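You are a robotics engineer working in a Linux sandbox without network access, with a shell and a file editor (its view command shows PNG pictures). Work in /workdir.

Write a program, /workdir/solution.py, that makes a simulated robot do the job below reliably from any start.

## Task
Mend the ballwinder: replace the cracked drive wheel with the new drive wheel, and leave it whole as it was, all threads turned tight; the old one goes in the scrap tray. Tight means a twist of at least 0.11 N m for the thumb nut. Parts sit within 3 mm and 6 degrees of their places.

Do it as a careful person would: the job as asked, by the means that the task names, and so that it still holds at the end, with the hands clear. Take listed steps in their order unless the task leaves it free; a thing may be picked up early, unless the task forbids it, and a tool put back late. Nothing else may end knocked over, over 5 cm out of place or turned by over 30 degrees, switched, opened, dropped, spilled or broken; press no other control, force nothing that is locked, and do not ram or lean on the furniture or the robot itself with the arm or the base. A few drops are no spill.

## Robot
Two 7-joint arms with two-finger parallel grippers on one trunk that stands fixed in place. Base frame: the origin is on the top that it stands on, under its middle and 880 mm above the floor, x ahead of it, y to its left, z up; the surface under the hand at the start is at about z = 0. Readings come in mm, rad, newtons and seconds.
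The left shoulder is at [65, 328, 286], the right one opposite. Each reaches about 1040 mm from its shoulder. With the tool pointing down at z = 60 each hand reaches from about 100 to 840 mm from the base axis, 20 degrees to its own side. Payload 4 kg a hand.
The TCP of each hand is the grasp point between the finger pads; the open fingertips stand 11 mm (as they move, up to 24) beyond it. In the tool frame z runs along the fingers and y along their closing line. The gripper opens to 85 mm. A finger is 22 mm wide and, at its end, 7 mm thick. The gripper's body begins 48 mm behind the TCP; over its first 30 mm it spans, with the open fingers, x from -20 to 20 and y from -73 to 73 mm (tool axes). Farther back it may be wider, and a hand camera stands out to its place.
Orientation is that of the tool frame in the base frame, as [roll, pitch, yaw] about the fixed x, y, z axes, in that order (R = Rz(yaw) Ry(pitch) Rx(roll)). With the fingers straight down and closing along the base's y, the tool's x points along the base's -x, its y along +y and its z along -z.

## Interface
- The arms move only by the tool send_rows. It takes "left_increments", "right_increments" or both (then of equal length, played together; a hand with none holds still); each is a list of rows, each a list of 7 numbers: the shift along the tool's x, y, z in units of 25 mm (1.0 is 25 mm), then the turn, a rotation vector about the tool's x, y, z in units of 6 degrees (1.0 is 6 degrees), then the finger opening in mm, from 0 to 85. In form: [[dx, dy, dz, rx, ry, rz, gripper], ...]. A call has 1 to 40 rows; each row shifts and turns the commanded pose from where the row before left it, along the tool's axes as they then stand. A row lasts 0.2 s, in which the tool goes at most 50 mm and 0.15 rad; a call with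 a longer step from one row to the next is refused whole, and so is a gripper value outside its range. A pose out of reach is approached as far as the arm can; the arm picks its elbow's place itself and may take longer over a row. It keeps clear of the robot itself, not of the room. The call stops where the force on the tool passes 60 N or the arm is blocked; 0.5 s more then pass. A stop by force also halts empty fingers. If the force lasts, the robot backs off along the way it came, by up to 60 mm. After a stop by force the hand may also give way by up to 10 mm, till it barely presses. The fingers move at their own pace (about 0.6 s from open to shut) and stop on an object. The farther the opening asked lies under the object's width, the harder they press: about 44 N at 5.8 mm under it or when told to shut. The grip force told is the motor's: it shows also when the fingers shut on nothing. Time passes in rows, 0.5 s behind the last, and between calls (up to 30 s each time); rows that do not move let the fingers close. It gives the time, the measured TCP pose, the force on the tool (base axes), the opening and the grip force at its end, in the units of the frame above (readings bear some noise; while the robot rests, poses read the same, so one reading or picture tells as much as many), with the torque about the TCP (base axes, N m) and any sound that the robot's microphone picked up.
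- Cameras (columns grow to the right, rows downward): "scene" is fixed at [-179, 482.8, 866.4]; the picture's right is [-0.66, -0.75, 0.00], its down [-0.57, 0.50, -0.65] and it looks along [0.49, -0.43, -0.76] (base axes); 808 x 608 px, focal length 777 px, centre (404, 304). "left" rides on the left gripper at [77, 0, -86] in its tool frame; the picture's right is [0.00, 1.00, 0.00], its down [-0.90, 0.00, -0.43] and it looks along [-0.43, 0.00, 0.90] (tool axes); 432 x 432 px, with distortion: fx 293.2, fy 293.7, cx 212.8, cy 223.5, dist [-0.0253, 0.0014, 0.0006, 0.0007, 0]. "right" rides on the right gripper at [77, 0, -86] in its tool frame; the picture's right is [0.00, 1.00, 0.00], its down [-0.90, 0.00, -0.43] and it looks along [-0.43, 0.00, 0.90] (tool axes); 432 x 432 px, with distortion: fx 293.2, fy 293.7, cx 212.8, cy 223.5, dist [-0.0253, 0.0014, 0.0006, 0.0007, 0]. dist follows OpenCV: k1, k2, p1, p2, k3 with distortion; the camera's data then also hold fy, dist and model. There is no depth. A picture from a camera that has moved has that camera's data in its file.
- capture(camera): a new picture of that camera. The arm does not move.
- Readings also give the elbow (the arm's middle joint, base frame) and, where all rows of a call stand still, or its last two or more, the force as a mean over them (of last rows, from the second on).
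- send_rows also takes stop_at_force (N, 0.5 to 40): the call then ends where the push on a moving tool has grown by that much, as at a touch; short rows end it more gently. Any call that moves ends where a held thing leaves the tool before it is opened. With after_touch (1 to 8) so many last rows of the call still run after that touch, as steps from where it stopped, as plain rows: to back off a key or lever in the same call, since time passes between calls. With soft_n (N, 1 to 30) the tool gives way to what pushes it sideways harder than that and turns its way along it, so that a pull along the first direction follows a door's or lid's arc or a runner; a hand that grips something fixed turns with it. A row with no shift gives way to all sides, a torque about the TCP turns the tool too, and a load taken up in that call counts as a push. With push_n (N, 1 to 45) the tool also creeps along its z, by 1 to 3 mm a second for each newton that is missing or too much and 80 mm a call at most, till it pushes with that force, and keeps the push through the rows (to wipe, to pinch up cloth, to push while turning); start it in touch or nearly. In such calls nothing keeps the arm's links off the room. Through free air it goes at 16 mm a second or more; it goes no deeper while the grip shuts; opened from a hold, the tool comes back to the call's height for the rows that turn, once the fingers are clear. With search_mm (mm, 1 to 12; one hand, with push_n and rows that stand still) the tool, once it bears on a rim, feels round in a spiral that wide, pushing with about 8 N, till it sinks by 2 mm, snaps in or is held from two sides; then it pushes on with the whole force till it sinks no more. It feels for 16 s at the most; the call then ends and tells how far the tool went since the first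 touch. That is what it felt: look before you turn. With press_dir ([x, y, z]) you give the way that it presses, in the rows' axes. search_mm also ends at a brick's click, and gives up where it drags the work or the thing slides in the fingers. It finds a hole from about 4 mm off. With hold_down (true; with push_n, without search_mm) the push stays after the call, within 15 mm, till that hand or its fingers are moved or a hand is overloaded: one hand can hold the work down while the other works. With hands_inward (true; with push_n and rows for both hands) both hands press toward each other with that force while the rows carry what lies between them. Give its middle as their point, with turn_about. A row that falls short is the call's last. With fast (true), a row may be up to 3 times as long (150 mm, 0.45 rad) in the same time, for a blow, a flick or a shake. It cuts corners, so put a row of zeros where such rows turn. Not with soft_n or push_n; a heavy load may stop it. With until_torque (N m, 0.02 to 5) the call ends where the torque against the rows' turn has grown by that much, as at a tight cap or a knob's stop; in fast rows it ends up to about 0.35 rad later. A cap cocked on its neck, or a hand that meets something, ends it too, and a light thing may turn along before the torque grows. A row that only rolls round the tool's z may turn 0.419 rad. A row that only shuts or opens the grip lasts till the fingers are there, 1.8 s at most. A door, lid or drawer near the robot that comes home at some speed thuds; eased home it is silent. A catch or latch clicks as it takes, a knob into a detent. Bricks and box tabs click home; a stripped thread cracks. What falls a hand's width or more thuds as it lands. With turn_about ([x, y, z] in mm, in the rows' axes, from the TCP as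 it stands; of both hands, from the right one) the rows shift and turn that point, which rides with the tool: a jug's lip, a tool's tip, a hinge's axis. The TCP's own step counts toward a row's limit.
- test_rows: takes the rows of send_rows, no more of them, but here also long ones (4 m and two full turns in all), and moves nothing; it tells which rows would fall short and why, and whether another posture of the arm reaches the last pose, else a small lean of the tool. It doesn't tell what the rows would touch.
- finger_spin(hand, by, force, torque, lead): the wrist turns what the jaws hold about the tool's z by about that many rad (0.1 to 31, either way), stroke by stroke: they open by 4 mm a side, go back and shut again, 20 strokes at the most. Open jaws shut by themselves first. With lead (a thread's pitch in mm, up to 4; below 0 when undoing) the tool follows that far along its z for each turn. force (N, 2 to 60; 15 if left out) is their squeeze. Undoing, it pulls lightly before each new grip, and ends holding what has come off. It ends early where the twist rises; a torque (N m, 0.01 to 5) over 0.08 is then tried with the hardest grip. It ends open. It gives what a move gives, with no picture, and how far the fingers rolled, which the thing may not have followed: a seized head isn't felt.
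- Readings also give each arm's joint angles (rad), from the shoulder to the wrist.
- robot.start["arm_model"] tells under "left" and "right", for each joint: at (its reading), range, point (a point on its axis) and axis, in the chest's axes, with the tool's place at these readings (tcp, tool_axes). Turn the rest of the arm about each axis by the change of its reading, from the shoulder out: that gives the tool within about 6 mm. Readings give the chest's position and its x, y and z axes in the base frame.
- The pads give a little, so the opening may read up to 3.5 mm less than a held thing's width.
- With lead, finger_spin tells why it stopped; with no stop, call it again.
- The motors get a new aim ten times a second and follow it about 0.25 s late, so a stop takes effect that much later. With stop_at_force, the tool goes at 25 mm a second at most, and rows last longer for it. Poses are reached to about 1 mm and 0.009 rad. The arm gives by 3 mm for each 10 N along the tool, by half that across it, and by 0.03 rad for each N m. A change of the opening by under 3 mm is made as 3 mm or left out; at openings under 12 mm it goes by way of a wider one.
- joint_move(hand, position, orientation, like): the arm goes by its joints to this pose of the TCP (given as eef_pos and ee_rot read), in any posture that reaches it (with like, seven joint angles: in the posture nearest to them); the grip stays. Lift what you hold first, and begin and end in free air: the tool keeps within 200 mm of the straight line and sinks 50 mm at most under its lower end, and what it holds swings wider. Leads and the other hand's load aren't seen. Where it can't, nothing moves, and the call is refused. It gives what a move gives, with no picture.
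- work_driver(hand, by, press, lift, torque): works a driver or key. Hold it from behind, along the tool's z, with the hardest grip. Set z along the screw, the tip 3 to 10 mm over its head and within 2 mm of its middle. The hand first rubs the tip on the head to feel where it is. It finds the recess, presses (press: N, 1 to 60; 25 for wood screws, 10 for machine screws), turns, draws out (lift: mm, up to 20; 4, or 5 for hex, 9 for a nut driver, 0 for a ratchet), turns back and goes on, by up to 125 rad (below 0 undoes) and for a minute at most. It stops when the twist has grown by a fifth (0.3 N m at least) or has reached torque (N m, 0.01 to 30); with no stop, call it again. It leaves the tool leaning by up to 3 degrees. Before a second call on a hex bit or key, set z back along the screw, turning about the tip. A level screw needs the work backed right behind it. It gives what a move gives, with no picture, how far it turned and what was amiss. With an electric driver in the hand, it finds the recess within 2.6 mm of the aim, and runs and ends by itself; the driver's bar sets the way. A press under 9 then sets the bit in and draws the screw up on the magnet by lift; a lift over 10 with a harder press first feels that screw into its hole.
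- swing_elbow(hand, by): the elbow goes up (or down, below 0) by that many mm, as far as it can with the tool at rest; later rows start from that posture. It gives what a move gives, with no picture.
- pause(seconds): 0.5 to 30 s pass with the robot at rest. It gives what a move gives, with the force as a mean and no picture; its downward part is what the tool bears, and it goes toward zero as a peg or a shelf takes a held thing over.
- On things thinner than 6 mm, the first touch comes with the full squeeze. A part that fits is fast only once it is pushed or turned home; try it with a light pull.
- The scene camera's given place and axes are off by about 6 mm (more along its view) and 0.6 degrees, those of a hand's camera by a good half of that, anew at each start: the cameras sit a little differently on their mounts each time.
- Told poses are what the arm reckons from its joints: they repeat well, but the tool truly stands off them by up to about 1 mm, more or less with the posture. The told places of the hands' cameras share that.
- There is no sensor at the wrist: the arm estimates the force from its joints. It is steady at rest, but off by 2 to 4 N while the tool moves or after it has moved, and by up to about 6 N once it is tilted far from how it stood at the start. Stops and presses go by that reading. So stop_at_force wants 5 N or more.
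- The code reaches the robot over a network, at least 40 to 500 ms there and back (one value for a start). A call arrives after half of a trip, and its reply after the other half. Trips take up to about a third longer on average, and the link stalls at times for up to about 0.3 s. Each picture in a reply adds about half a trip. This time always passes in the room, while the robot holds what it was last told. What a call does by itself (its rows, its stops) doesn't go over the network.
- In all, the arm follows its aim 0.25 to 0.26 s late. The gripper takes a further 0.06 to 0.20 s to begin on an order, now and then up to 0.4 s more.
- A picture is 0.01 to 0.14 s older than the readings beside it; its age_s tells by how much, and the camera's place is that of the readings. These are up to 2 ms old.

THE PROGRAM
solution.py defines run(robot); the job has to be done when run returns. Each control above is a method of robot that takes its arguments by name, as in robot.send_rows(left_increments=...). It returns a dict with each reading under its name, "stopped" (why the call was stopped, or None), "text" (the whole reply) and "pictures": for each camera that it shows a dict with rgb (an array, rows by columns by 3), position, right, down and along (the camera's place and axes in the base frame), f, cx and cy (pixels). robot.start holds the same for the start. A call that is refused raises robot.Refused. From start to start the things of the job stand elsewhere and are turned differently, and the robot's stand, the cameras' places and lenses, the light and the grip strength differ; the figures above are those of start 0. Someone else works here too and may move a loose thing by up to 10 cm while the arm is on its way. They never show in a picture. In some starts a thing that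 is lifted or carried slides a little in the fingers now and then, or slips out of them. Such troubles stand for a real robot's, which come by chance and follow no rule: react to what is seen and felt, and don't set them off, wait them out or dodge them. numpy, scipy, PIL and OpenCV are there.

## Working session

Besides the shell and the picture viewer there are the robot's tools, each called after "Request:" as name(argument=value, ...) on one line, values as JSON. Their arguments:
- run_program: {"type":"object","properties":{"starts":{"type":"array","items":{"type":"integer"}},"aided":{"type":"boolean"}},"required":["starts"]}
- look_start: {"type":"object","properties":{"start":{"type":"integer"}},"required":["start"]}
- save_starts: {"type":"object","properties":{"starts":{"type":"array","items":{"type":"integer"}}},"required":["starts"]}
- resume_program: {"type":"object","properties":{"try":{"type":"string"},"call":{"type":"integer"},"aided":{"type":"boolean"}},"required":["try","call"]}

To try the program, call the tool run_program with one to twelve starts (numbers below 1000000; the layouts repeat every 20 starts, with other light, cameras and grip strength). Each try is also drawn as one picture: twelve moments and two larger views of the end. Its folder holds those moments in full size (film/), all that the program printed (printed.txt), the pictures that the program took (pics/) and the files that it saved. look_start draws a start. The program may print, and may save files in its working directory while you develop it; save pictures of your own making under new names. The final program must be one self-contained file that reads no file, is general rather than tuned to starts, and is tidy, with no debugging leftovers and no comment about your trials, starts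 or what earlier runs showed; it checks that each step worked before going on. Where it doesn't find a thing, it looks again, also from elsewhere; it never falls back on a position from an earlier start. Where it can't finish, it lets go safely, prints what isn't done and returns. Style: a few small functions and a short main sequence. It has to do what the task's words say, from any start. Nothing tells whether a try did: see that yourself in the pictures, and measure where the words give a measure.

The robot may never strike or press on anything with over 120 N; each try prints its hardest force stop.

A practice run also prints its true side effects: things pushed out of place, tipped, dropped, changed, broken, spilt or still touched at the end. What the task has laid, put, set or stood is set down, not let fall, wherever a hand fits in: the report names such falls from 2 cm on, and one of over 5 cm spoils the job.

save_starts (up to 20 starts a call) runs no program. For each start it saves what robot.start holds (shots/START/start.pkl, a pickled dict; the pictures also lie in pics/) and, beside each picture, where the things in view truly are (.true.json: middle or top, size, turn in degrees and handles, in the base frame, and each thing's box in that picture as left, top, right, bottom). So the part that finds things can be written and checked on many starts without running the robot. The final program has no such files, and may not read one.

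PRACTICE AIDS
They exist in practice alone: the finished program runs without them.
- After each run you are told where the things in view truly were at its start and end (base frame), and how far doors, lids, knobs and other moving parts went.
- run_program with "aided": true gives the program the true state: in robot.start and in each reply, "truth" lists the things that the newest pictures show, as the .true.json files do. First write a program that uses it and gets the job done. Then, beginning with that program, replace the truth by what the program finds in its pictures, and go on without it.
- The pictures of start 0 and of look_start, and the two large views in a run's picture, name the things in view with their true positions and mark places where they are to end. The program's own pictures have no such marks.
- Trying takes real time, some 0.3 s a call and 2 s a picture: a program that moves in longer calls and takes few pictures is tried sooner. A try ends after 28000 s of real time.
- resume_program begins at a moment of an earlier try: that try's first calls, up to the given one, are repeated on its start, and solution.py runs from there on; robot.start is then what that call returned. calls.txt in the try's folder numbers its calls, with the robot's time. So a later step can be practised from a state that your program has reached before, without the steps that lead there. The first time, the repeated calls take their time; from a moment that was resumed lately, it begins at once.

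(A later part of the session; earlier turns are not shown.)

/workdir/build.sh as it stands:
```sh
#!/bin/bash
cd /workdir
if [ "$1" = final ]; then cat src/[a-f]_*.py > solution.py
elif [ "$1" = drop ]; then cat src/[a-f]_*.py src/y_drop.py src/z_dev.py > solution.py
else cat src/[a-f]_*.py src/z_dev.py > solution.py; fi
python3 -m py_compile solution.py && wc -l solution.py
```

```bash
cd /workdir && sed -n 420,830p solution.py
```

```text
        if sum(len(sight[3]) for sight in sights) < 12:
            return values, 0.0

        def misfit(trial):
            things = scene(trial)
            return np.concatenate([np.sum((view.project(apply(things[number][1], line.points)) - found)
                                          * line.normals, axis=1) for number, view, line, found, _ in sights])

        strength = np.concatenate([sight[4] for sight in sights])
        error = misfit(values)
        slopes = np.column_stack([(misfit(values + 0.01 * axis) - error) / 0.01 for axis in np.eye(len(values))])
        step = np.zeros(len(values))
        for width in np.geomspace(reach, max(reach / 4, 0.8), 5):
            weights = strength / (1 + ((error + slopes @ step) / width) ** 2) ** 2
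            normal = slopes.T @ (slopes * weights[:, None]) + np.diag(spread ** -2)
            step = -np.linalg.solve(normal, slopes.T @ (weights * error) + values / spread ** 2)
        values = values + step
    return values, float(np.mean((strength > 0) & (np.abs(misfit(values)) < 1.5)))


# How far a fit may shift along x, y, z and turn about them
LEVEL = (6, 6, 0.01, 0.01, 0.01, 6)  # a thing that stands level at a known height
ROUGH = (6, 6, 10, 0.01, 0.01, 6)    # the same, where the height or the camera's place is in doubt
FREE = (6, 6, 10, 3, 3, 6)           # a thing that lies as it fell


def fit_pose(views, shape, guess, others, spread=LEVEL):
    """The pose near the guess that fits the views, and the share of the outline that is met."""
    step, share = adjust(views, lambda step: [(shape, nudged(guess, step), others)], spread, (7, 4, 2.5))
    where = nudged(guess, step)
    seen, whole = (sum(len(outline(view, shape, where, hiders).points) for view in views) for hiders in (others, ()))
    return where, share * min(1, seen / (0.4 * whole + 1))


def best_fits(view, shape, starts, offsets, others, spread):
    """Shift each start to where its outline has most contrast, and fit the likeliest."""
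    hits = []
    for where in starts:
        line = outline(view, shape, where, others, spacing=7)
        if len(line.points) < 6:
            continue
        pixels = view.project(apply(where, line.points) + offsets[:, None])
        score = np.zeros(len(offsets))
        for shade in set(line.shades):
            chosen = line.shades == shade
            spots, across = pixels[:, chosen], 3 * line.normals[chosen]
            contrast = view.sample(shade, spots - across) - view.sample(shade, spots + across)
            score += np.tanh(contrast / (10 * EDGE_FLOOR[shade])).sum(axis=1)
        hits.append((score.max() / (len(line.points) + 6), shifted(where, *offsets[score.argmax()])))
    hits.sort(key=lambda hit: -hit[0])
    return [fit_pose([view], shape, where, others, spread) for _, where in hits[:6]]


def best_of(fits):
    return max(fits, key=lambda fit: fit[1], default=(pose(), 0.0))


def search(view, shape, guess, others, radius, repeat, spread):
    """Fits of a shape within the radius of the guess, turned about the vertical by up to half its repeat."""
    def grid(reach, step):
        marks = np.arange(-int(reach / step), int(reach / step) + 1) * step
        return np.array([(x, y, 0) for x in marks for y in marks], float)

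    turns = np.arange(-repeat / 2, repeat / 2, 6) if repeat else [0]
    starts = [nudged(guess, np.r_[tile, 0, 0, turn]) for tile in grid(radius + 31, 64) for turn in turns]
    body = np.vstack([piece.points for piece in shape])
    return [(where, share * min(1, view.clear(view.project(apply(where, body))).mean() / 0.7))
            for where, share in best_fits(view, shape, starts, grid(min(radius, 32), 4), others, spread)]


def search_fingers(view, shape, hold):
    """How a thing that has slid or swung between the pads sits in the tool frame, and how well that fits."""
    view = copy.copy(view)
    view.tool = inverse(upright(*apply(view.tool, (0, 0, FINGERTIP - 4)), yaw_of(view.tool))) @ view.tool
    starts = [pose(turn=(0, swing, 0)) @ view.tool @ hold for swing in range(-80, 81, 5)]
    offsets = np.array([(x, 0, -z) for x in range(-12, 13, 2) for z in range(0, 27, 2)], float)
    fits = best_fits(view, shape, starts, offsets, (), (2, 1.5, 2, 2, 4, 0.01))
    where, share = max(fits, key=lambda fit: fit[1] - tilt_of(fit[0]) / 400, default=(pose(), 0.0))
    return inverse(view.tool) @ where, share


# ---------------------------------------------------------------- moving

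class Mishap(Exception):
    """A step did not work out; it can be tried again."""


class Stuck(Exception):
    """The job cannot go on."""


def grip_row(opening):
    return [0, 0, 0, 0, 0, 0, opening]


def pose_along(start, goal, share):
    between = start @ pose(turn=turn_between(start, goal) * share)
    between[:3, 3] += (goal[:3, 3] - start[:3, 3]) * share
    return between


def rows_between(start, goal, opening, stride=45):
    shift, turn = goal[:3, 3] - start[:3, 3], turn_between(start, goal)
    count = int(max(np.linalg.norm(shift) / stride, np.linalg.norm(turn) / 8.3)) + 1
    return [[*(pose_along(start, goal, index / count)[:3, :3].T @ shift / count / 25),
             *(turn / count / 6), opening] for index in range(count)]


def hand_points(opening):
    """Points on the underside of the fingers, the gripper's body and the camera, in the tool frame."""
    fingers = [solid * (share, 1, 1) for solid in finger_solids(opening) for share in (1, 0.5, 0)]
    body = [(x, y, -48) for x in (-20, 0, 20) for y in np.linspace(-73, 73, 11)]
    wrist = [(x, y, -78) for x in (-45, -30, 30, 45) for y in np.linspace(-45, 45, 7)]
    camera = [(x, y, -68) for x in (55, 70, 85, 100) for y in np.linspace(-24, 24, 5)]
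    return np.vstack([*fingers, body, wrist, camera])


class Hand:
    """One arm with its gripper and camera."""

    def __init__(self, robot, bench, side, home, posture):
        self.robot, self.bench, self.side = robot, bench, side
        self.home, self.posture = home, posture  # a tool pose in free air, and about the joint angles there
        self.sign = 1 if side == "left" else -1
        self.shoulder = np.array([60, 330 * self.sign])
        self.reading, self.heard = robot.start, ""
        self.opening = 85
        self.mount = Mount(robot.start["pictures"][side], self.tool)
        self.span = 30    # the width of what the fingers are to grip
        self.load = None  # the thing in the fingers
        self.hold = None  # its pose in the tool frame
        self.first_view = None  # the picture of it as it was gripped
        self.blocked = []  # grips that the fingers did not get down to

    def read(self, name):
        return np.asarray(self.reading[f"{self.side}_{name}"], float)

    @property
    def tool(self):
        where = pose(self.read("eef_pos"))
        where[:3, :3] = Rotation.from_euler("xyz", self.read("ee_rot")).as_matrix()
        return where

    @property
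    def holding(self):
        return abs(self.read("gripper_width") - self.span) < 6

    def check_grip(self):
        if self.load and not self.holding:
            raise Mishap(f"the {self.load.name} slipped out of the fingers")

    def bearing(self, where):
        """Direction and distance of a pose from the shoulder."""
        x, y = where[:2, 3] - self.shoulder
        return np.degrees(np.arctan2(y, x)), np.hypot(x, y)

    def wrist_angle(self, tool):
        """About where the last joint stands at this tool pose, from the middle of its range."""
        return wrapped(yaw_of(tool) - self.bearing(tool)[0])

    def manages(self, tool):
        """Does the arm get to this tool pose, with the wrist neither cramped nor stretched?"""
        return 260 < self.bearing(tool @ pose((0, 0, -310)))[1] < 650 and abs(self.wrist_angle(tool)) < 165

    def send(self, rows, **options):
        """Play the rows; returns why they were stopped, or None."""
        self.opening = rows[-1][6]
        for first in range(0, len(rows), 40):
            batch = [[float(value) for value in row] for row in rows[first:first + 40]]
            self.reading = self.robot.send_rows(**{self.side + "_increments": batch}, **options)
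            self.heard += "".join(line for line in self.reading["text"].splitlines() if "heard" in line)
            if self.load:
                self.load.pose = self.tool @ self.hold
            if self.reading["stopped"]:
                break
        return self.reading["stopped"]

    def move(self, *goals, stride=45, **options):
        stops = [self.tool, *goals]
        return self.send([row for start, goal in zip(stops, stops[1:])
                          for row in rows_between(start, goal, self.opening, stride)], **options)

    def rise(self, height, **options):
        return self.move(shifted(self.tool, z=height), **options)

    def settle(self, goal):
        """Work off what the arm's friction leaves between the tool and its goal."""
        for _ in range(3):
            if np.linalg.norm(goal[:3, 3] - self.tool[:3, 3]) < 0.45:
                break
            self.move(pose_along(self.tool, goal, 0.7))

    def fingers(self, opening):
        self.send([grip_row(opening)])

    def travel(self, goal):
        """Go to a pose: straight up as far as needed to clear the things, across, and straight down."""
        start = self.tool
        swing = self.wrist_angle(goal) - self.wrist_angle(start)
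        way = [start, goal]
        if abs(swing) > 140:
            middle = pointing_down((start[:3, 3] + goal[:3, 3]) / 2, 0)
            yaw = self.bearing(middle)[0] + 180 + self.wrist_angle(start) + swing / 2
            way.insert(1, pointing_down(middle[:3, 3], yaw))
        body = hand_points(self.span if self.load else max(self.opening, self.read("gripper_width")))
        if self.load:
            body = np.vstack([body, apply(self.hold, self.load.body)])
        swept = [pose_along(a, b, share) for a, b in zip(way, way[1:]) for share in np.linspace(0, 1, 40)]
        points = np.array([apply(shifted(where, z=-where[2, 3]), body) for where in swept])
        height = self.bench.overlap(points, 10, self.load).max() + (25 if self.load else 10)
        way = [shifted(where, z=max(0, height - where[2, 3])) for where in way]
        if self.move(*way, goal) or np.linalg.norm(goal[:3, 3] - self.tool[:3, 3]) > 40:
            self.check_grip()
            raise Mishap(f"the {self.side} hand did not get where it was sent")

    def unwind(self):
        """Bring the arm into the posture that it works in."""
        self.rise(max(0, 400 - self.tool[2, 3]))
        high = shifted(self.home, z=400 - self.home[2, 3])
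        try:
            self.reading = self.robot.joint_move(
                hand=self.side, position=high[:3, 3].tolist(), like=self.posture,
                orientation=Rotation.from_matrix(high[:3, :3]).as_euler("xyz").tolist())
        except self.robot.Refused:
            self.move(high)
        self.move(self.home)

    def look(self):
        picture = self.robot.capture(camera=self.side)["pictures"][self.side]
        return View(picture, self.tool, float(self.read("gripper_width")), self.mount)

    def look_from(self, xyz, yaw, tilt=0):
        """A picture from that place, or from the nearest one that the arm reaches with ease."""
        distance = self.bearing(pose(xyz))[1]
        x, y = self.shoulder + (xyz[:2] - self.shoulder) * np.clip(distance, 220, 630) / distance
        self.travel(pointing_down((x, y, xyz[2]), yaw, tilt))
        return self.look()


# ---------------------------------------------------------------- finding the things

SURE = 0.4   # the share of its outline that has to be met for a thing to be seen where it is expected
FOUND = 0.7  # the same for a thing that is searched for


def easy_yaw(hand):
    """The tool's yaw for round things and for looking round."""
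    return -100 if hand.side == "right" else 70


def is_wheel(hand, thing):
    return thing in (hand.bench.old_wheel, hand.bench.new_wheel)


def glimpse(hand, thing, view, needed=SURE):
    """Is the thing about where it is believed to be? If so, its pose is brought up to date."""
    where, share = fit_pose([view], thing.shape, thing.pose, hand.bench.around(thing))
    if share >= needed:
        thing.pose = where
    return share >= needed


def lookouts(hand, near):
    """Pictures from above, first of the given place and then of those round it, each with its place."""
    for x, y in ((0, 0), (0, -110), (0, 110), (-90, 0), (90, 0)):
        place = levelled(shifted(near, x, y), BOARD)
        hand.opening = 0 if hand.load else 85
        yield hand.look_from((*place[:2, 3], 290), easy_yaw(hand)), place


def find(hand, thing, near):
    """Look for a thing that stands on the board."""
    for view, place in lookouts(hand, near):
        others = [(hand.load.shape, hand.load.pose)] if hand.load else []
        where, share = best_of(search(view, thing.shape, place, others, 150, thing.repeat, ROUGH))
        if share >= FOUND:
            return levelled(where, BOARD)
    raise Stuck(f"the {thing.name} is nowhere to be seen")


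def sightings(bench, thing, view, place):
    """Where the picture may show a part: standing or toppled, on the board or up on something."""
    for fall in ((0, 0, 0), *thing.falls):
        lie, repeat = pose(turn=fall), 360 if any(fall) else thing.repeat
        for height, radius in ((0, 150), (28, 90), (62, 90)):
            guess = shifted(place, z=height - thing.bottom(lie)) @ lie
            yield from search(view, thing.shape, guess, bench.around(thing), radius, repeat, FREE)


def likeliest(bench, thing, fits):
    """The best few fits that lie in no other thing; one that is upright or rests on the board comes first."""
    def buried(where):
        points = np.maximum(apply(where, thing.body), (-np.inf, -np.inf, BOARD))
        return np.percentile(bench.overlap(points[:, None], 0, thing, bench.tray), 70) > 3

    def doubt(fit):
        return min(abs(thing.bottom(fit[0]) - BOARD), 5) / 50 + (tilt_of(fit[0]) > 45) / 25 - fit[1]

    return sorted((fit for fit in fits if fit[1] > SURE and not buried(fit[0])), key=doubt)[:20]


def pin_down(bench, thing, views, where):
    """The exact pose of a sighted part. A fallen bridge, whose ends differ a little, is tried both ways round."""
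    others, fits = bench.around(thing), [(where, 0)]
    if thing is bench.bridge and apart(where, bench.seat_of(thing)) > 6:
        fits.append((where @ upright(yaw=180), 0))
    for _ in range(4):
        fits = [fit_pose(views, thing.shape, where, others, FREE) for where, _ in fits]
    where, _ = fits[-1] if fits[-1][1] > fits[0][1] + 0.02 else fits[0]
    if tilt_of(where) >= ASKEW:
        return where
    where, _ = fit_pose(views, thing.shape, levelled(where, where[2, 3]), others, ROUGH)
    return levelled(where, BOARD if abs(where[2, 3] - BOARD) < 2.5 else where[2, 3])


def find_part(hand, thing):
    """Look for a part however it may lie; a sighting is checked from two more sides.

    On a ground of its own colour a part shows less of its outline, so each further look asks for less.
    """
    bench, others = hand.bench, hand.bench.around(thing)
    best = (0, None, None)
    for number, (view, place) in enumerate(lookouts(hand, thing.pose)):
        views, fits = [view], likeliest(bench, thing, sightings(bench, thing, view, place))
        for yaw in easy_yaw(hand) + hand.sign * np.array([50, -40]):
            if fits:
                views.append(hand.look_from(apply(upright(*fits[0][0][:2, 3], 195, yaw), (-60, 0, 0)), yaw))
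                fits = likeliest(bench, thing, [fit_pose(views, thing.shape, fit[0], others, FREE) for fit in fits])
        if fits and fits[0][1] > best[0]:
            best = fits[0][1], fits[0][0], views
        share, where, views = best
        if share >= FOUND - 0.055 * number:
            return pin_down(bench, thing, views, where)
    raise Stuck(f"the {thing.name} is nowhere to be seen")


def check_base(bench, view):
    where, share = fit_pose([view], bench.base.shape, bench.base.pose, bench.around(bench.base))
    if share < 0.35 or apart(where, bench.base.pose) > 4:
        raise Mishap("the winder is not seen where it stood")


def calibrate(hand, views, things):
    """Fit the camera's mount together with the place of a group of things seen from several sides."""
    anchor, still = things[0].pose, hand.bench.around(*things)

    def scene(values):
        hand.mount.correction[:] = values[:6]
        motion = nudged(anchor, np.r_[values[6:8], 0, 0, 0, values[8]]) @ inverse(anchor)
        group = [(thing.shape, motion @ thing.pose) for thing in things]
        return [(shape, where, still + [other for other in group if other[0] is not shape])
                for shape, where in group]

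    values, share = adjust(views, scene, (7, 7, 7, 1, 1, 1, 25, 25, 8), (14, 10, 7, 5, 3, 2))
    for thing, (_, where, _) in zip(things, scene(values)):
        thing.pose = where
    if share < 0.75:
        hand.mount.correction[:] = 0
        raise Mishap(f"the {hand.side} camera's pictures of the {things[0].name} do not agree")


def spot_winder(hand):
    """Find the whole winder, by its cone and then by the things under it."""
    bench = hand.bench
    parts = [bench.old_wheel, bench.bridge, bench.cone]
    to_post = pose((-POST, 0, 0))
    whole = [Piece(apply(to_post @ seat, piece.points), piece.shade) for shape, seat in
             [(bench.base.shape, pose())] + [(part.shape, part.seat) for part in parts]
             for piece in shape if piece.shade != "hole"]
    for x, y in ((280, 0), (300, 150), (300, -200), (430, 0)):
        view = hand.look_from((x, y, 340), -90, 25)
        guess = upright(x, y + 50, BOARD + bench.cone.seat[2, 3])
        cones = [cone for cone, share in search(view, bench.cone.shape, guess, [], 260, 0, ROUGH) if share > SURE]
        where, share = best_of(fit for cone in cones
                               for fit in search(view, whole, levelled(cone, BOARD), [], 8, 360, ROUGH))
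        if share >= FOUND:
            bench.base.pose = levelled(where, BOARD) @ to_post
            for part in parts + [bench.nut]:
                part.pose = bench.seat_of(part)
            return view
    raise Stuck("the ballwinder is nowhere to be seen")


def survey(hand):
    """Pictures of the winder from three sides."""
    x, y = hand.bench.base.pose[:2, 3]
    hand.opening = 85
    return [hand.look_from((x + dx, y + dy * hand.sign, z), yaw * hand.sign) for dx, dy, z, yaw in
            ((15, 10, 215, 10), (0, -10, 230, 90), (-10, 10, 205, 170))]


def measure_crank(bench, views):
    """See which way the crank points on its seat."""
    crank, seat, others = bench.crank, bench.seat_of(bench.crank), bench.around(bench.crank)
    seen, _ = best_of(search(views[-2], crank.shape, seat, others, 0, 360, LEVEL))
    where, share = fit_pose(views, crank.shape, upright(*seat[:3, 3], yaw_of(seen)), others, (0.01,) * 5 + (6,))
    if share < SURE:
        raise Mishap("the crank is not to be seen on the winder")
    crank.pose = where


def measure_winder(hand, _):
    """Find the winder, calibrate the camera on it, and note how the crank points."""
    bench = hand.bench
    views = [spot_winder(hand), *survey(hand)]
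    calibrate(hand, views, [bench.base, bench.old_wheel, bench.bridge, bench.cone, bench.nut])
    measure_crank(bench, views)
    bench.crank.seat = inverse(bench.base.pose) @ bench.crank.pose
    bench.board = bench.base.pose
```

```bash
cd /workdir && sed -n 830,1255p solution.py
```

```text
def measure_again(hand, stray):
    """See whether the winder or its crank has been moved, while the stray part may be anywhere."""
    bench, base = hand.bench, hand.bench.base
    views = survey(hand)
    where, share = fit_pose(views, base.shape, base.pose, bench.around(base, stray))
    if share < 0.6:
        bench.move_base(find(hand, base, base.pose))
        raise Mishap("the winder had been moved")
    if apart(where, base.pose) > 1.5:
        bench.move_base(where)
    if stray is bench.nut:
        measure_crank(bench, views)


def measure_new_wheel(hand, _):
    """Find the new wheel and calibrate the camera on it."""
    wheel = hand.bench.new_wheel
    wheel.pose = find(hand, wheel, hand.bench.board @ wheel.berth)
    x, y = wheel.pose[:2, 3]
    away = hand.bearing(wheel.pose)[0]
    views = [hand.look_from((x + 30, y, z), away + yaw) for z, yaw in ((220, 220), (200, 130), (180, 40))]
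    calibrate(hand, views, [wheel])


# ---------------------------------------------------------------- handling the parts

PLAY = 14  # how much wider than a thing the fingers open round it


def grips_from_above(hand, thing, destination):
    """Tool poses and widths for a standing part, the handiest first. A wheel near the shoulder is taken aslant."""

    def grip(place, width, yaw, tilt):
        pinch = np.add(place, (0, 0, 11 * np.sin(np.radians(abs(tilt)))))
        fingertips = thing.pose @ pointing_down(pinch, yaw - yaw_of(thing.pose), tilt)
        return fingertips @ pose((0, 0, -FINGERTIP)), width

    yaws, tilts = easy_yaw(hand) + np.array(sorted(range(-100, 101, 10), key=abs)), (0, 20, -20)
    if thing.repeat:
        yaws = yaw_of(thing.pose) + np.arange(0, 360, thing.repeat)
        yaws = sorted(yaws, key=lambda yaw: abs(wrapped(yaw - easy_yaw(hand))))[:1]
    elif is_wheel(hand, thing):
        nearest = min(hand.bearing(thing.pose)[1], hand.bearing(destination)[1])
        yaws = hand.bearing(thing.pose)[0] + hand.sign * np.array([45, 25, 65])
        tilts = [np.clip((275 - nearest) / 4, 0, 28)]
    places = [(thing.pinch, thing.width), *thing.spares]
    return [grip(*place, yaw, tilt) for tilt in tilts for place in places for yaw in yaws]


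def grips_from_the_side(hand, thing):
    """The same for a toppled part. The first leans toward its top, so that it can be stood up."""

    def grip(place, above, turn, width, flip, tilt):
        x, y, z = apply(thing.pose, place)
        pinch = x, y, max(z + above, thing.bottom(thing.pose) + 4.5)
        fingertips = pointing_down(pinch, thing.heading + turn + flip, tilt)
        return fingertips @ pose((tilt / 5, 0, -FINGERTIP)), width

    plain = [grip(*neck, flip, tilt) for tilt in (0, 25) for neck in thing.necks for flip in (180, 0)]
    return [one for one in [grip(*thing.necks[0], 180, -30)] + plain if hand.manages(one[0])] or plain


def best_grip(hand, thing, destination):
    """The first grip, and its opening, that has room and was not blocked before; else the one nearest to that."""
    bench = hand.bench
    grips = grips_from_the_side(hand, thing) if thing.toppled else grips_from_above(hand, thing, destination)
    grips = [(tool, width, width + play) for play in (PLAY, PLAY / 2) for tool, width in grips]
    points = np.array([apply(tool, hand_points(opening)) for tool, _, opening in grips])
    overlaps = bench.overlap(points, 0, thing), bench.overlap(points, 4, thing) / 4, bench.trespass(points)
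    failures = [sum(apart(tool, other) < 12 and np.linalg.norm(turn_between(tool, other)) < 18
                    for other in hand.blocked) for tool, _, _ in grips]
    return grips[int(np.argmin(np.maximum(overlaps, 0).sum(axis=0) + 15 * np.array(failures)))]


def reach_for(hand, thing, destination):
    """Bring the open fingers round the thing, going by fresh pictures of it."""
    grasp, hand.span, hand.opening = best_grip(hand, thing, destination)
    expected = thing.pose
    hand.travel(shifted(grasp, z=thing.clearance))
    if not glimpse(hand, thing, hand.look()):
        raise Mishap(f"the {thing.name} was not where it had been")
    aimed, grasp = thing.pose, thing.pose @ inverse(expected) @ grasp
    hand.move(shifted(grasp, z=hand.tool[2, 3] - grasp[2, 3]))
    if hand.move(grasp, stride=10, stop_at_force=9):
        hand.blocked.append(grasp)
        raise Mishap(f"the fingers met something on their way down to the {thing.name}")
    hand.settle(grasp)
    if not glimpse(hand, thing, hand.look()) or apart(aimed, thing.pose) > 3:
        raise Mishap(f"the {thing.name} is not between the fingers")


def take_hold(hand, thing):
    """Note how the gripped thing sits in the fingers, which have centred it."""
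    if not hand.holding:
        raise Mishap(f"the fingers missed the {thing.name}")
    hold = inverse(hand.tool) @ thing.pose
    off_middle = 0 if thing.toppled else apply(hold, thing.pinch)[1]
    hand.load, hand.hold = thing, shifted(hold, y=-off_middle)
    hand.first_view = hand.look()


def follow_slide(hand, view):
    """See whether the load has sunk or swung in the fingers, and bring the hold up to date."""
    thing = hand.load
    hand.check_grip()
    if likeness(hand.first_view, view, thing.shape, hand.hold) < 0.3:
        hold, share = search_fingers(view, thing.shape, hand.hold)
        seen = hand.tool @ hold
        if share > 0.55:
            thing.pose = seen if tilt_of(seen) > ASKEW else shifted(thing.pose, z=seen[2, 3] - thing.pose[2, 3])
            hand.hold, hand.first_view = inverse(hand.tool) @ thing.pose, view


def draw_up(hand):
    """Draw the load straight up: off the spindle or the post, or clear of the board."""
    bench, thing = hand.bench, hand.load
    height = max(BOARD + POST_TOP + 12 - thing.bottom(thing.pose), 5) if thing.raised else 20
    stopped = hand.rise(height, stride=5, stop_at_force=22 if thing is bench.cone else 14)
    hand.check_grip()
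    if stopped:
        raise Mishap(f"the {thing.name} did not come up with the fingers")


def pick_up(hand, thing, destination):
    if thing is hand.bench.nut and hand.bench.on_winder(thing):
        undo_nut(hand)
    else:
        reach_for(hand, thing, destination)
        hand.fingers(0)
    take_hold(hand, thing)
    draw_up(hand)


def tool_for(hand, where):
    """The tool pose that puts the load there, as far as the hand can lean; a round thing gets a handy turn."""
    thing, tool = hand.load, where @ inverse(hand.hold)
    wanted = hand.bearing(where)[0] + hand.sign * 45 if is_wheel(hand, thing) else easy_yaw(hand)
    turn = 0 if thing.repeat else wrapped(wanted + 180 - yaw_of(tool))
    tool = where @ upright(yaw=turn) @ inverse(hand.hold)
    tool = tool @ pose(turn=(0, np.clip(lean_of(tool), -30, 45) - lean_of(tool), 0))
    load = tool @ hand.hold
    return shifted(tool, *(where - load)[:2, 3], thing.bottom(where) - thing.bottom(load))


def free_place(hand):
    """The first place on the board that has room for the load and for the hand."""
    thing, places = hand.load, hand.bench.berths(hand.load)
    filled = np.vstack([thing.body * (share, share, 1) for share in (1, 0.75, 0.5, 0.25)])
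    points = np.vstack([apply(hand.hold, filled), hand_points(hand.span + PLAY)])
    overlaps = hand.bench.overlap(np.array([apply(tool_for(hand, place), points) for place in places]), 14, thing)
    return places[int(np.argmin(np.maximum(overlaps, 1)))]


def release(hand, where):
    """Open the fingers, draw them up, and see that the thing has stayed there."""
    thing, hand.load = hand.load, None
    thing.pose = upright(*where[:3, 3], yaw_of(thing.pose))
    hand.fingers(hand.span + PLAY)
    hand.rise(thing.clearance)
    if not glimpse(hand, thing, hand.look()):
        raise Mishap(f"the {thing.name} is not seen where it was let go")


def set_aside(hand):
    """Set the load down: the cracked wheel in the tray, any other part on a free place of the board."""
    bench, thing = hand.bench, hand.load
    in_tray = thing is bench.old_wheel
    where = shifted(bench.tray.pose, z=TRAY_FLOOR) if in_tray else free_place(hand)
    hand.travel(tool_for(hand, shifted(where, z=35)))
    view = hand.look()
    follow_slide(hand, view)
    if in_tray:
        if not glimpse(hand, bench.tray, view):
            bench.tray.pose = find(hand, bench.tray, bench.tray.pose)
    where = shifted(bench.tray.pose, z=TRAY_FLOOR) if in_tray else free_place(hand)
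    hand.travel(tool_for(hand, shifted(where, z=35)))
    touched = hand.move(tool_for(hand, shifted(where, z=-12)), stride=5, stop_at_force=6)
    hand.check_grip()
    if not touched or thing.bottom(thing.pose) > where[2, 3] + (14 if in_tray else 25):
        raise Mishap(f"the {thing.name} did not come to stand where it should")
    release(hand, where)


def let_go(hand):
    """Lower whatever is still held until it bears on something, open the fingers and draw them up."""
    if hand.load and hand.holding:
        hand.rise(BOARD - 15 - hand.load.bottom(hand.load.pose), stride=5, stop_at_force=6)
    hand.load = None
    hand.fingers(max(hand.opening, hand.span + PLAY))
    hand.rise(max(0, 200 - hand.tool[2, 3]), stride=20)


def tip_up(hand, thing):
    """Set a toppled part down so near upright that it stands up; if the grip rules that out, lay it handier."""
    place = hand.bench.board @ upright(120, -145)
    pick_up(hand, thing, place)
    tool = pointing_down(place[:3, 3], easy_yaw(hand), min(180 - tilt_of(hand.hold), 45))
    if tilt_of(tool @ hand.hold) > tilt_of(thing.pose) - 55:
        tool = nudged(hand.tool, np.r_[place[:3, 3] - hand.tool[:3, 3], 0, 0, -80 - thing.heading])
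    hand.travel(shifted(tool, z=BOARD + 30 - thing.bottom(tool @ hand.hold)))
    let_go(hand)
    hand.unwind()


def lower_onto_seat(hand, height, slack):
    """Thread the load over the spindle or the post, down to that height above its seat, within the slack."""
    bench, thing = hand.bench, hand.load
    seat = bench.seat_of(thing)
    hand.travel(tool_for(hand, shifted(seat, z=POST_TOP + 25 - thing.seat[2, 3])))
    view = hand.look()
    follow_slide(hand, view)
    if thing.askew:
        raise Mishap(f"the {thing.name} has swung in the fingers")
    check_base(bench, view)
    above = tool_for(hand, shifted(seat, z=POST_TOP + 6 - thing.seat[2, 3]))
    if not hand.move(above, stride=5, stop_at_force=7):
        hand.settle(above)
        hand.rise(seat[2, 3] + height - 5 - thing.pose[2, 3], stride=5, stop_at_force=7)
    hand.check_grip()
    if thing.pose[2, 3] > seat[2, 3] + height + slack:
        hand.send([grip_row(0)] * 5, push_n=10, search_mm=4, press_dir=(-hand.tool[2, :3]).tolist())
    if thing.pose[2, 3] > seat[2, 3] + height + slack:
        raise Mishap(f"the {thing.name} does not go down onto its seat")


def seated(bench, thing):
    seat = bench.seat_of(thing)
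    turned = abs(wrapped(yaw_of(thing.pose) - yaw_of(seat))) if thing is bench.crank else 0
    return apart(thing.pose, seat) < 2.5 and turned < 4


def mount(hand, thing):
    """Put a part on its seat; the cone is pressed home."""
    bench = hand.bench
    pick_up(hand, thing, bench.seat_of(thing))
    hand.heard = ""
    lower_onto_seat(hand, 0, 7)
    if thing is bench.cone:
        hand.send([grip_row(0)] * 12, push_n=32)
        hand.rise(3)
        if "snap" not in hand.heard:
            raise Mishap("the cone did not snap home")
    release(hand, bench.seat_of(thing))
    if not seated(bench, thing):
        raise Mishap(f"the {thing.name} does not sit as it should")


def take_off(hand, thing):
    """Take a part off the winder, or from where it fell, and lay it aside."""
    pick_up(hand, thing, hand.bench.board @ thing.berth)
    set_aside(hand)


def scrap(hand, wheel):
    """Put the cracked wheel in the scrap tray."""
    tray = hand.bench.tray
    if tray.pose is None:
        tray.pose = find(hand, tray, hand.bench.board @ upright(-280, -100))
    if apart(wheel.pose, tray.pose) > 30:
        pick_up(hand, wheel, tray.pose)
        set_aside(hand)


# ---------------------------------------------------------------- the thumb nut

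STROKE = 96     # the fingers swing this far between the crank's knob and the cone
THREAD = 6.3    # how high above its seat the nut leaves the thread
NUT_GAP = 36    # the opening in which the fingers swing back round the nut
TWIST = 0.3     # N m: ends a stroke; well over the 0.11 asked for, and over the noise of the reading


def roll(angle, opening, step=24):
    """Rows that turn the tool about its own axis; above 0 they tighten. Shut fingers follow the thread."""
    count = int(np.ceil(abs(angle) / step))
    advance = 0 if opening else angle / 360 * PITCH
    return [[0, 0, advance / count / 25, 0, 0, angle / count / 6, opening]] * count


def stroke_start(bench, way, height):
    """The tool pose round the nut from which a stroke begins; way is 1 to tighten and -1 to undo."""
    behind = yaw_of(bench.base.pose) + 180
    middle = behind + wrapped(yaw_of(bench.seat_of(bench.crank)) - behind) / 2
    x, y, z = apply(bench.seat_of(bench.nut), bench.nut.pinch)
    return pointing_down((x, y, z + np.clip(height, 0, THREAD) + FINGERTIP), middle + way * STROKE / 2)


def undo_nut(hand):
    """Unscrew the nut until it follows a light pull; it ends in the fingers."""
    bench, nut = hand.bench, hand.bench.nut
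    stroke = [grip_row(0)] + roll(-STROKE, 0) + [grip_row(NUT_GAP)] + roll(STROKE, NUT_GAP)
    height = nut.pose[2, 3] - bench.seat_of(nut)[2, 3]
    start, hand.opening, hand.span = stroke_start(bench, -1, height), NUT_GAP, nut.width
    hand.travel(shifted(start, z=45))
    check_base(bench, hand.look())
    if hand.move(start, stride=10, stop_at_force=9):
        raise Mishap("the fingers met something on their way down to the thumb nut")
    for _ in range(12):
        hand.settle(start)
        hand.send(stroke * 4)
        height += 4 * STROKE / 360 * PITCH
        start = stroke_start(bench, -1, height)
        hand.fingers(0)
        if not hand.holding:
            raise Mishap("the fingers missed the thumb nut")
        before = hand.tool[2, 3]
        hand.rise(5, stride=2)
        if hand.tool[2, 3] - before > 2.2:
            nut.pose = shifted(bench.seat_of(nut), z=THREAD + hand.tool[2, 3] - before)
            return
        hand.send([[0, 0, 5 / 25, 0, 0, 0, 0]])
        hand.fingers(NUT_GAP)
    raise Stuck("the thumb nut does not come off")


def screw_down(hand):
    """Turn the nut until it ends three strokes of four; returns how far it has gone down by then."""
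    depth, stops = 0, []
    hand.fingers(NUT_GAP)
    hand.move(stroke_start(hand.bench, 1, THREAD))
    while sum(stops[-4:]) < 3:
        if len(stops) >= 40:
            raise Mishap("the thumb nut does not get tight")
        hand.settle(stroke_start(hand.bench, 1, THREAD - depth))
        hand.fingers(0)
        start = hand.tool
        stopped = hand.send(roll(STROKE, 0), until_torque=TWIST)
        stops.append("torque" in (stopped or ""))
        angle = np.clip(turn_between(start, hand.tool)[2], 1, STROKE) if stopped else STROKE
        depth += angle / 360 * PITCH
        hand.send([grip_row(NUT_GAP)] + roll(-angle, NUT_GAP))
    return depth


def fit_nut(hand, nut):
    """Set the nut on the end of the thread and screw it tight."""
    bench = hand.bench
    if not bench.on_winder(nut) and not seated(bench, bench.crank):
        persist(mount, hand, bench.crank)
    pick_up(hand, nut, bench.seat_of(nut))
    lower_onto_seat(hand, THREAD, 3)
    hand.load = None
    if screw_down(hand) < THREAD - 1.5:
        raise Mishap("the thumb nut binds before it is down")
    nut.pose = bench.seat_of(nut)
    hand.rise(nut.clearance)
    if not glimpse(hand, nut, hand.look()) or apart(nut.pose, bench.seat_of(nut)) > 3:
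        raise Mishap("the thumb nut is not seen on its seat")


# ---------------------------------------------------------------- the job

def inspect(hand, _):
    """Look the winder over, and leave the hand clear above it."""
    bench = hand.bench
    views = survey(hand)
    hand.rise(60)
    for thing in (bench.new_wheel, bench.bridge, bench.cone, bench.crank, bench.nut):
        thing.pose, share = fit_pose(views, thing.shape, bench.seat_of(thing), bench.around(thing))
        if share < SURE or not seated(bench, thing):
            print(f"Not sure that the {thing.name} sits as it should.")


def step_back(hand, _):
    """Make room for the other hand."""
    hand.travel(pointing_down((345, 390 * hand.sign + 60, 320), easy_yaw(hand)))


def empty_hand(hand):
    """Lay aside a part that is still held from above; where that cannot be done, just let go."""
    if hand.load and hand.holding and tilt_of(hand.hold) > 95 and abs(hand.hold[1, 2]) < 0.3:
        with suppress(Mishap):
            draw_up(hand)
            set_aside(hand)
    let_go(hand)


def take_stock(hand, thing):
    """Find the winder, a part and its neighbours anew, and set the part straight if it has fallen."""
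    measure_again(hand, thing)
    thing.pose = find_part(hand, thing)
    for part in hand.bench.neighbours(thing):
        if not glimpse(hand, part, next(lookouts(hand, part.pose))[0], FOUND):
            part.pose = find_part(hand, part)
    if thing.toppled:
        tip_up(hand, thing)
        raise Mishap(f"the {thing.name} had toppled")
    if thing.askew or (thing.raised and not hand.bench.on_winder(thing)):
        take_off(hand, thing)


def persist(step, hand, thing):
    """Carry out a step; after a mishap empty the hand, find the thing anew and begin the step again."""
    for attempt in range(12):
        try:
            if attempt:
                empty_hand(hand)
            if thing and (attempt or thing.askew):
                take_stock(hand, thing)
            return step(hand, thing)
        except Mishap as mishap:
            print(f"Once more: {mishap}.")
    raise Stuck("that step failed again and again")


def run(robot):
    bench = Bench()
    left = Hand(robot, bench, "left", pointing_down((340, 450, 330), 70, 20), [-0.4, 0.2, 0, 1.6, 0, 1.3, 2.2])
    right = Hand(robot, bench, "right", pointing_down((280, 0, 340), -90, 25), [1.0, 0.3, 0, 1.5, 0, 1.3, 0.6])
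    left.unwind()
    right.unwind()
    steps = [(measure_winder, right, None),
             *[(take_off, right, part) for part in (bench.nut, bench.crank, bench.cone, bench.bridge)],
             (scrap, right, bench.old_wheel), (step_back, right, None), (measure_new_wheel, left, None),
             (mount, left, bench.new_wheel), (step_back, left, None),
             *[(mount, right, part) for part in (bench.bridge, bench.cone, bench.crank)],
             (fit_nut, right, bench.nut), (inspect, right, None)]
    for number, (step, hand, thing) in enumerate(steps):
        try:
            persist(step, hand, thing)
        except (Stuck, robot.Refused) as trouble:
            let_go(hand)
            left_over = [f"{step.__name__} ({thing.name})" for step, _, thing in steps[number:] if thing]
            print(f"Stopped: {trouble}. Not done: {', '.join(left_over) or 'the last look'}.")
            return
    print("The new wheel is in, the winder is whole and the cracked wheel lies in the scrap tray.")
```

```bash
cd /workdir && cat src/y_drop.py src/z_dev.py lg.sh; ls runs | tail -5
```

```text
# ================= development only: drop things on purpose
import random
DROPS = {"todo": None}
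PLANS = {(307, 340): [("crank", 0), ("thumb nut", 1, "far")],
         (266, 378): [("cone", 0, "far"), ("crank", 1, "far")],
         (348, 255): [("thumb nut", 0, "far"), ("cone", 1, "far")],
         (275, 257): [("bridge", 0), ("new wheel", 1, "far"), ("cracked wheel", 0, "far"), ("bridge", 1, "far")]}
def drop(hand, key):
    log("   >> DROP", key, hand.load.pose[:3, 3])
    hand.send([grip_row(hand.load.width + 8), grip_row(hand.load.width + 8), grip_row(hand.load.width + 8), grip_row(0)])
_draw_up = draw_up
def draw_up(hand):
    if DROPS["todo"] is None:
        c = [t for t in hand.robot.start["truth"] if t["name"] == "drive wheel"][0]["centre"]
        DROPS["todo"] = list(min(PLANS.items(), key=lambda kv: np.hypot(kv[0][0] - c[0], kv[0][1] - c[1]))[1])
    key = (hand.load.name, int(not hand.bench.on_winder(hand.load)))
    straight = tilt_of(hand.load.pose) < 5
    _draw_up(hand)
    if key in DROPS["todo"] and straight:
        DROPS["todo"].remove(key)
        hand.rise(random.uniform(0, 15), stride=5)
        drop(hand, key)
        hand.check_grip()
    elif key + ("far",) in DROPS["todo"] and straight and (hand.bench.on_winder(hand.load) or hand.bench.new_wheel.pose is not None):
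        DROPS["todo"].remove(key + ("far",))
        seat = hand.bench.seat_of(hand.load)
        a = random.uniform(-1.2, 0.3); r = random.uniform(15, 70)
        if hand.load is hand.bench.cone: a = random.uniform(-0.3, 0.3); r = random.uniform(55, 75)
        hand.travel(tool_for(hand, shifted(seat, r * np.cos(a), r * np.sin(a), 150 - seat[2, 3])))
        drop(hand, key)
        hand.check_grip()


# ================= development only
import functools, pickle, traceback
np.set_printoptions(precision=1, suppress=True, linewidth=200)
TN = {"base": "ballwinder base", "scrap tray": "scrap tray", "cracked wheel": "cracked drive wheel", "new wheel": "drive wheel",
      "bridge": "winder bridge", "cone": "winder cone", "crank": "winder crank", "thumb nut": "thumb nut"}
CEN = {"base": (35, 0, 59.5), "scrap tray": (0, 0, 13), "cracked wheel": (0, 0, 13), "new wheel": (0, 0, 13), "bridge": (0, 0, 5),
       "cone": (0, 0, 45), "crank": (16.8, 0, 25), "thumb nut": (0, 0, 11.5)}
DEV = dict(n=0, truth={}, log=open("log.txt", "w"))
_print = print
def log(*a):
    _print(*a, file=DEV["log"], flush=True)
def err(thing, where=None):
    t = DEV["truth"].get(TN[thing.name]); where = thing.pose if where is None else where
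    if t is None or where is None: return "?"
    e = apply(where, CEN[thing.name]) - t["centre"]
    y = " yaw%+.1f" % ((yaw_of(where) - t["yaw"] + thing.repeat / 4) % (min(thing.repeat, 180)) - thing.repeat / 4) if thing.repeat else ""
    return "err%s%s%s" % (e, y, " TILT%d" % t["tilt"] if t["tilt"] > 2 else "")
def _look(self):
    r = self.robot.capture(camera=self.side)
    view = View(r["pictures"][self.side], self.tool, float(self.read("gripper_width")), self.mount)
    DEV["truth"] = {t["name"]: t for t in r.get("truth", []) if "centre" in t}
    DEV["n"] += 1
    pickle.dump(dict(self.reading, pictures=r["pictures"], truth=r.get("truth", []), mount=self.mount.correction.copy(), told=self.mount.told,
                     poses={t.name: t.pose for t in self.bench.things}, load=self.load and self.load.name), open("v%03d.pkl" % DEV["n"], "wb"))
    return view
Hand.look = _look
def wrap(name, after):
    f = globals()[name]
    @functools.wraps(f)
    def g(*a, **k):
        r = f(*a, **k)
        log("%5.0f v%03d %s" % (a[0].reading["time"], DEV["n"], name), *after(r, *a, **k))
        return r
    globals()[name] = g
_fit_pose = fit_pose
def fit_pose(*a, **k):
    r = _fit_pose(*a, **k); DEV["share"] = r[1]; return r
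wrap("glimpse", lambda r, h, t, v, *a: (t.name, "%.2f" % DEV["share"], err(t)))
wrap("find", lambda r, h, t, *a: (t.name, err(t, r)))
wrap("empty_hand", lambda r, h: ())
wrap("measure_again", lambda r, h, t: (">> base", err(h.bench.base), "crank", err(h.bench.crank)))
wrap("find_part", lambda r, h, t: (">> found", t.name, r[:3, 3], "tilt %.0f" % tilt_of(r), err(t, r)))
_let_go = let_go
def let_go(h):
    if h.load and h.holding: log("   >> let go", h.load.name, "tilt %.0f" % tilt_of(h.load.pose), h.read("joint angles"), h.read("elbow"))
    _let_go(h)
wrap("calibrate", lambda r, h, v, ts: (np.round(h.mount.correction * (1, 1, 1, 10, 10, 10), 1), err(ts[0])))
wrap("measure_winder", lambda r, h, _: (err(h.bench.crank),))
wrap("inspect", lambda r, h, _: [err(t) for t in h.bench.things[3:]])
wrap("follow_slide", lambda r, h, v: ("SLID", h.load.name, err(h.load), "tilt %.0f" % tilt_of(h.load.pose)) if h.first_view is v else ())
wrap("take_hold", lambda r, h, t: (t.name, err(t, h.tool @ h.hold), "w", h.read("gripper_width"), h.read("gripper_force")))
wrap("lower_onto_seat", lambda r, h, d, sl: ("base", err(h.bench.base), "end", h.load.pose[:3, 3] - h.bench.seat_of(h.load)[:3, 3], h.read("contact_force")))
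wrap("screw_down", lambda r, h: ("%.2f" % r, h.read("joint angles")))
_likeness = likeness
def likeness(a, b, shape, hold):
    r = _likeness(a, b, shape, hold)
    t = [t for t in DEV["bench"].things if t.shape is shape][0]
    log("      v%03d likeness %.2f" % (DEV["n"], r), t.name, err(t)); return r
_init = Bench.__init__
def init(self): _init(self); DEV["bench"] = self
Bench.__init__ = init
_empty = empty_hand
def empty_hand(h):
    h.look(); t = DEV["thing"] or h.bench.base; tr = DEV["truth"].get(TN[t.name])
    log("   !!", t.name, "believed", t.pose is not None and t.pose[:3, 3], "tool", h.tool[:3, 3], "w", h.read("gripper_width"), "true", tr and (tr["centre"], tr["yaw"], tr["tilt"], tr["foot_top_z"]))
    _empty(h)
_persist = persist
def persist(step, h, t):
    DEV["thing"] = t; return _persist(step, h, t)
_send = Hand.send
def send(self, rows, **o):
    r = _send(self, rows, **o)
    t = [l for l in self.reading["text"].splitlines() if "heard" in l or "short" in l or "left the" in l]
    if t or (r and "as much as was asked" not in r): log("%5.0f     send" % self.reading["time"], t, r and r.split(";")[0][:110], self.load and self.load.pose[:3, 3])
    return r
Hand.send = send
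_run = run
def run(robot):
    try: _run(robot)
    except Exception:
        log(traceback.format_exc()); _print(traceback.format_exc().splitlines()[-1])
    for n, t in DEV["truth"].items():
        if n in TN.values(): log("END", n, t["centre"], t["yaw"], t["tilt"], t["foot_top_z"])
def print(*a):
    log("   >>", *a)
    if "Once more" in str(a[0]) or "Not " in str(a[0]) or "Error" in str(a[0]) or "Stuck" in str(a[0]) or "Mishap" in str(a[0]): _print(*a)
#!/bin/bash
for d in /workdir/runs/$1_start*; do echo; echo == ${d##*/};  grep -E ">>|!!|send|screw|SLID" $d/log.txt | grep -v -E "heard: (pop|snap)|new wheel is in" | sed 's/; the commanded pose is now the measured one//; s/stopped in row/r/g; s/the torque grew by the amount asked/TQ/; s/ (right hand)//; s/     send \[\]//; s/ None$//; s/] r [0-9].*the tool/]/' | cut -c1-170| awk '/TQ/{printf "%s:%s ", $1,$3; next} /screw_down/{print "depth",$4; next} {print}' | head -${2:-16}; done
032_start303
032_start316
032_start317
033_start317
034_start316
```

```bash
cd /workdir && cp solution.py cand_035.py && ./build.sh drop
```

```text
1376 solution.py
```

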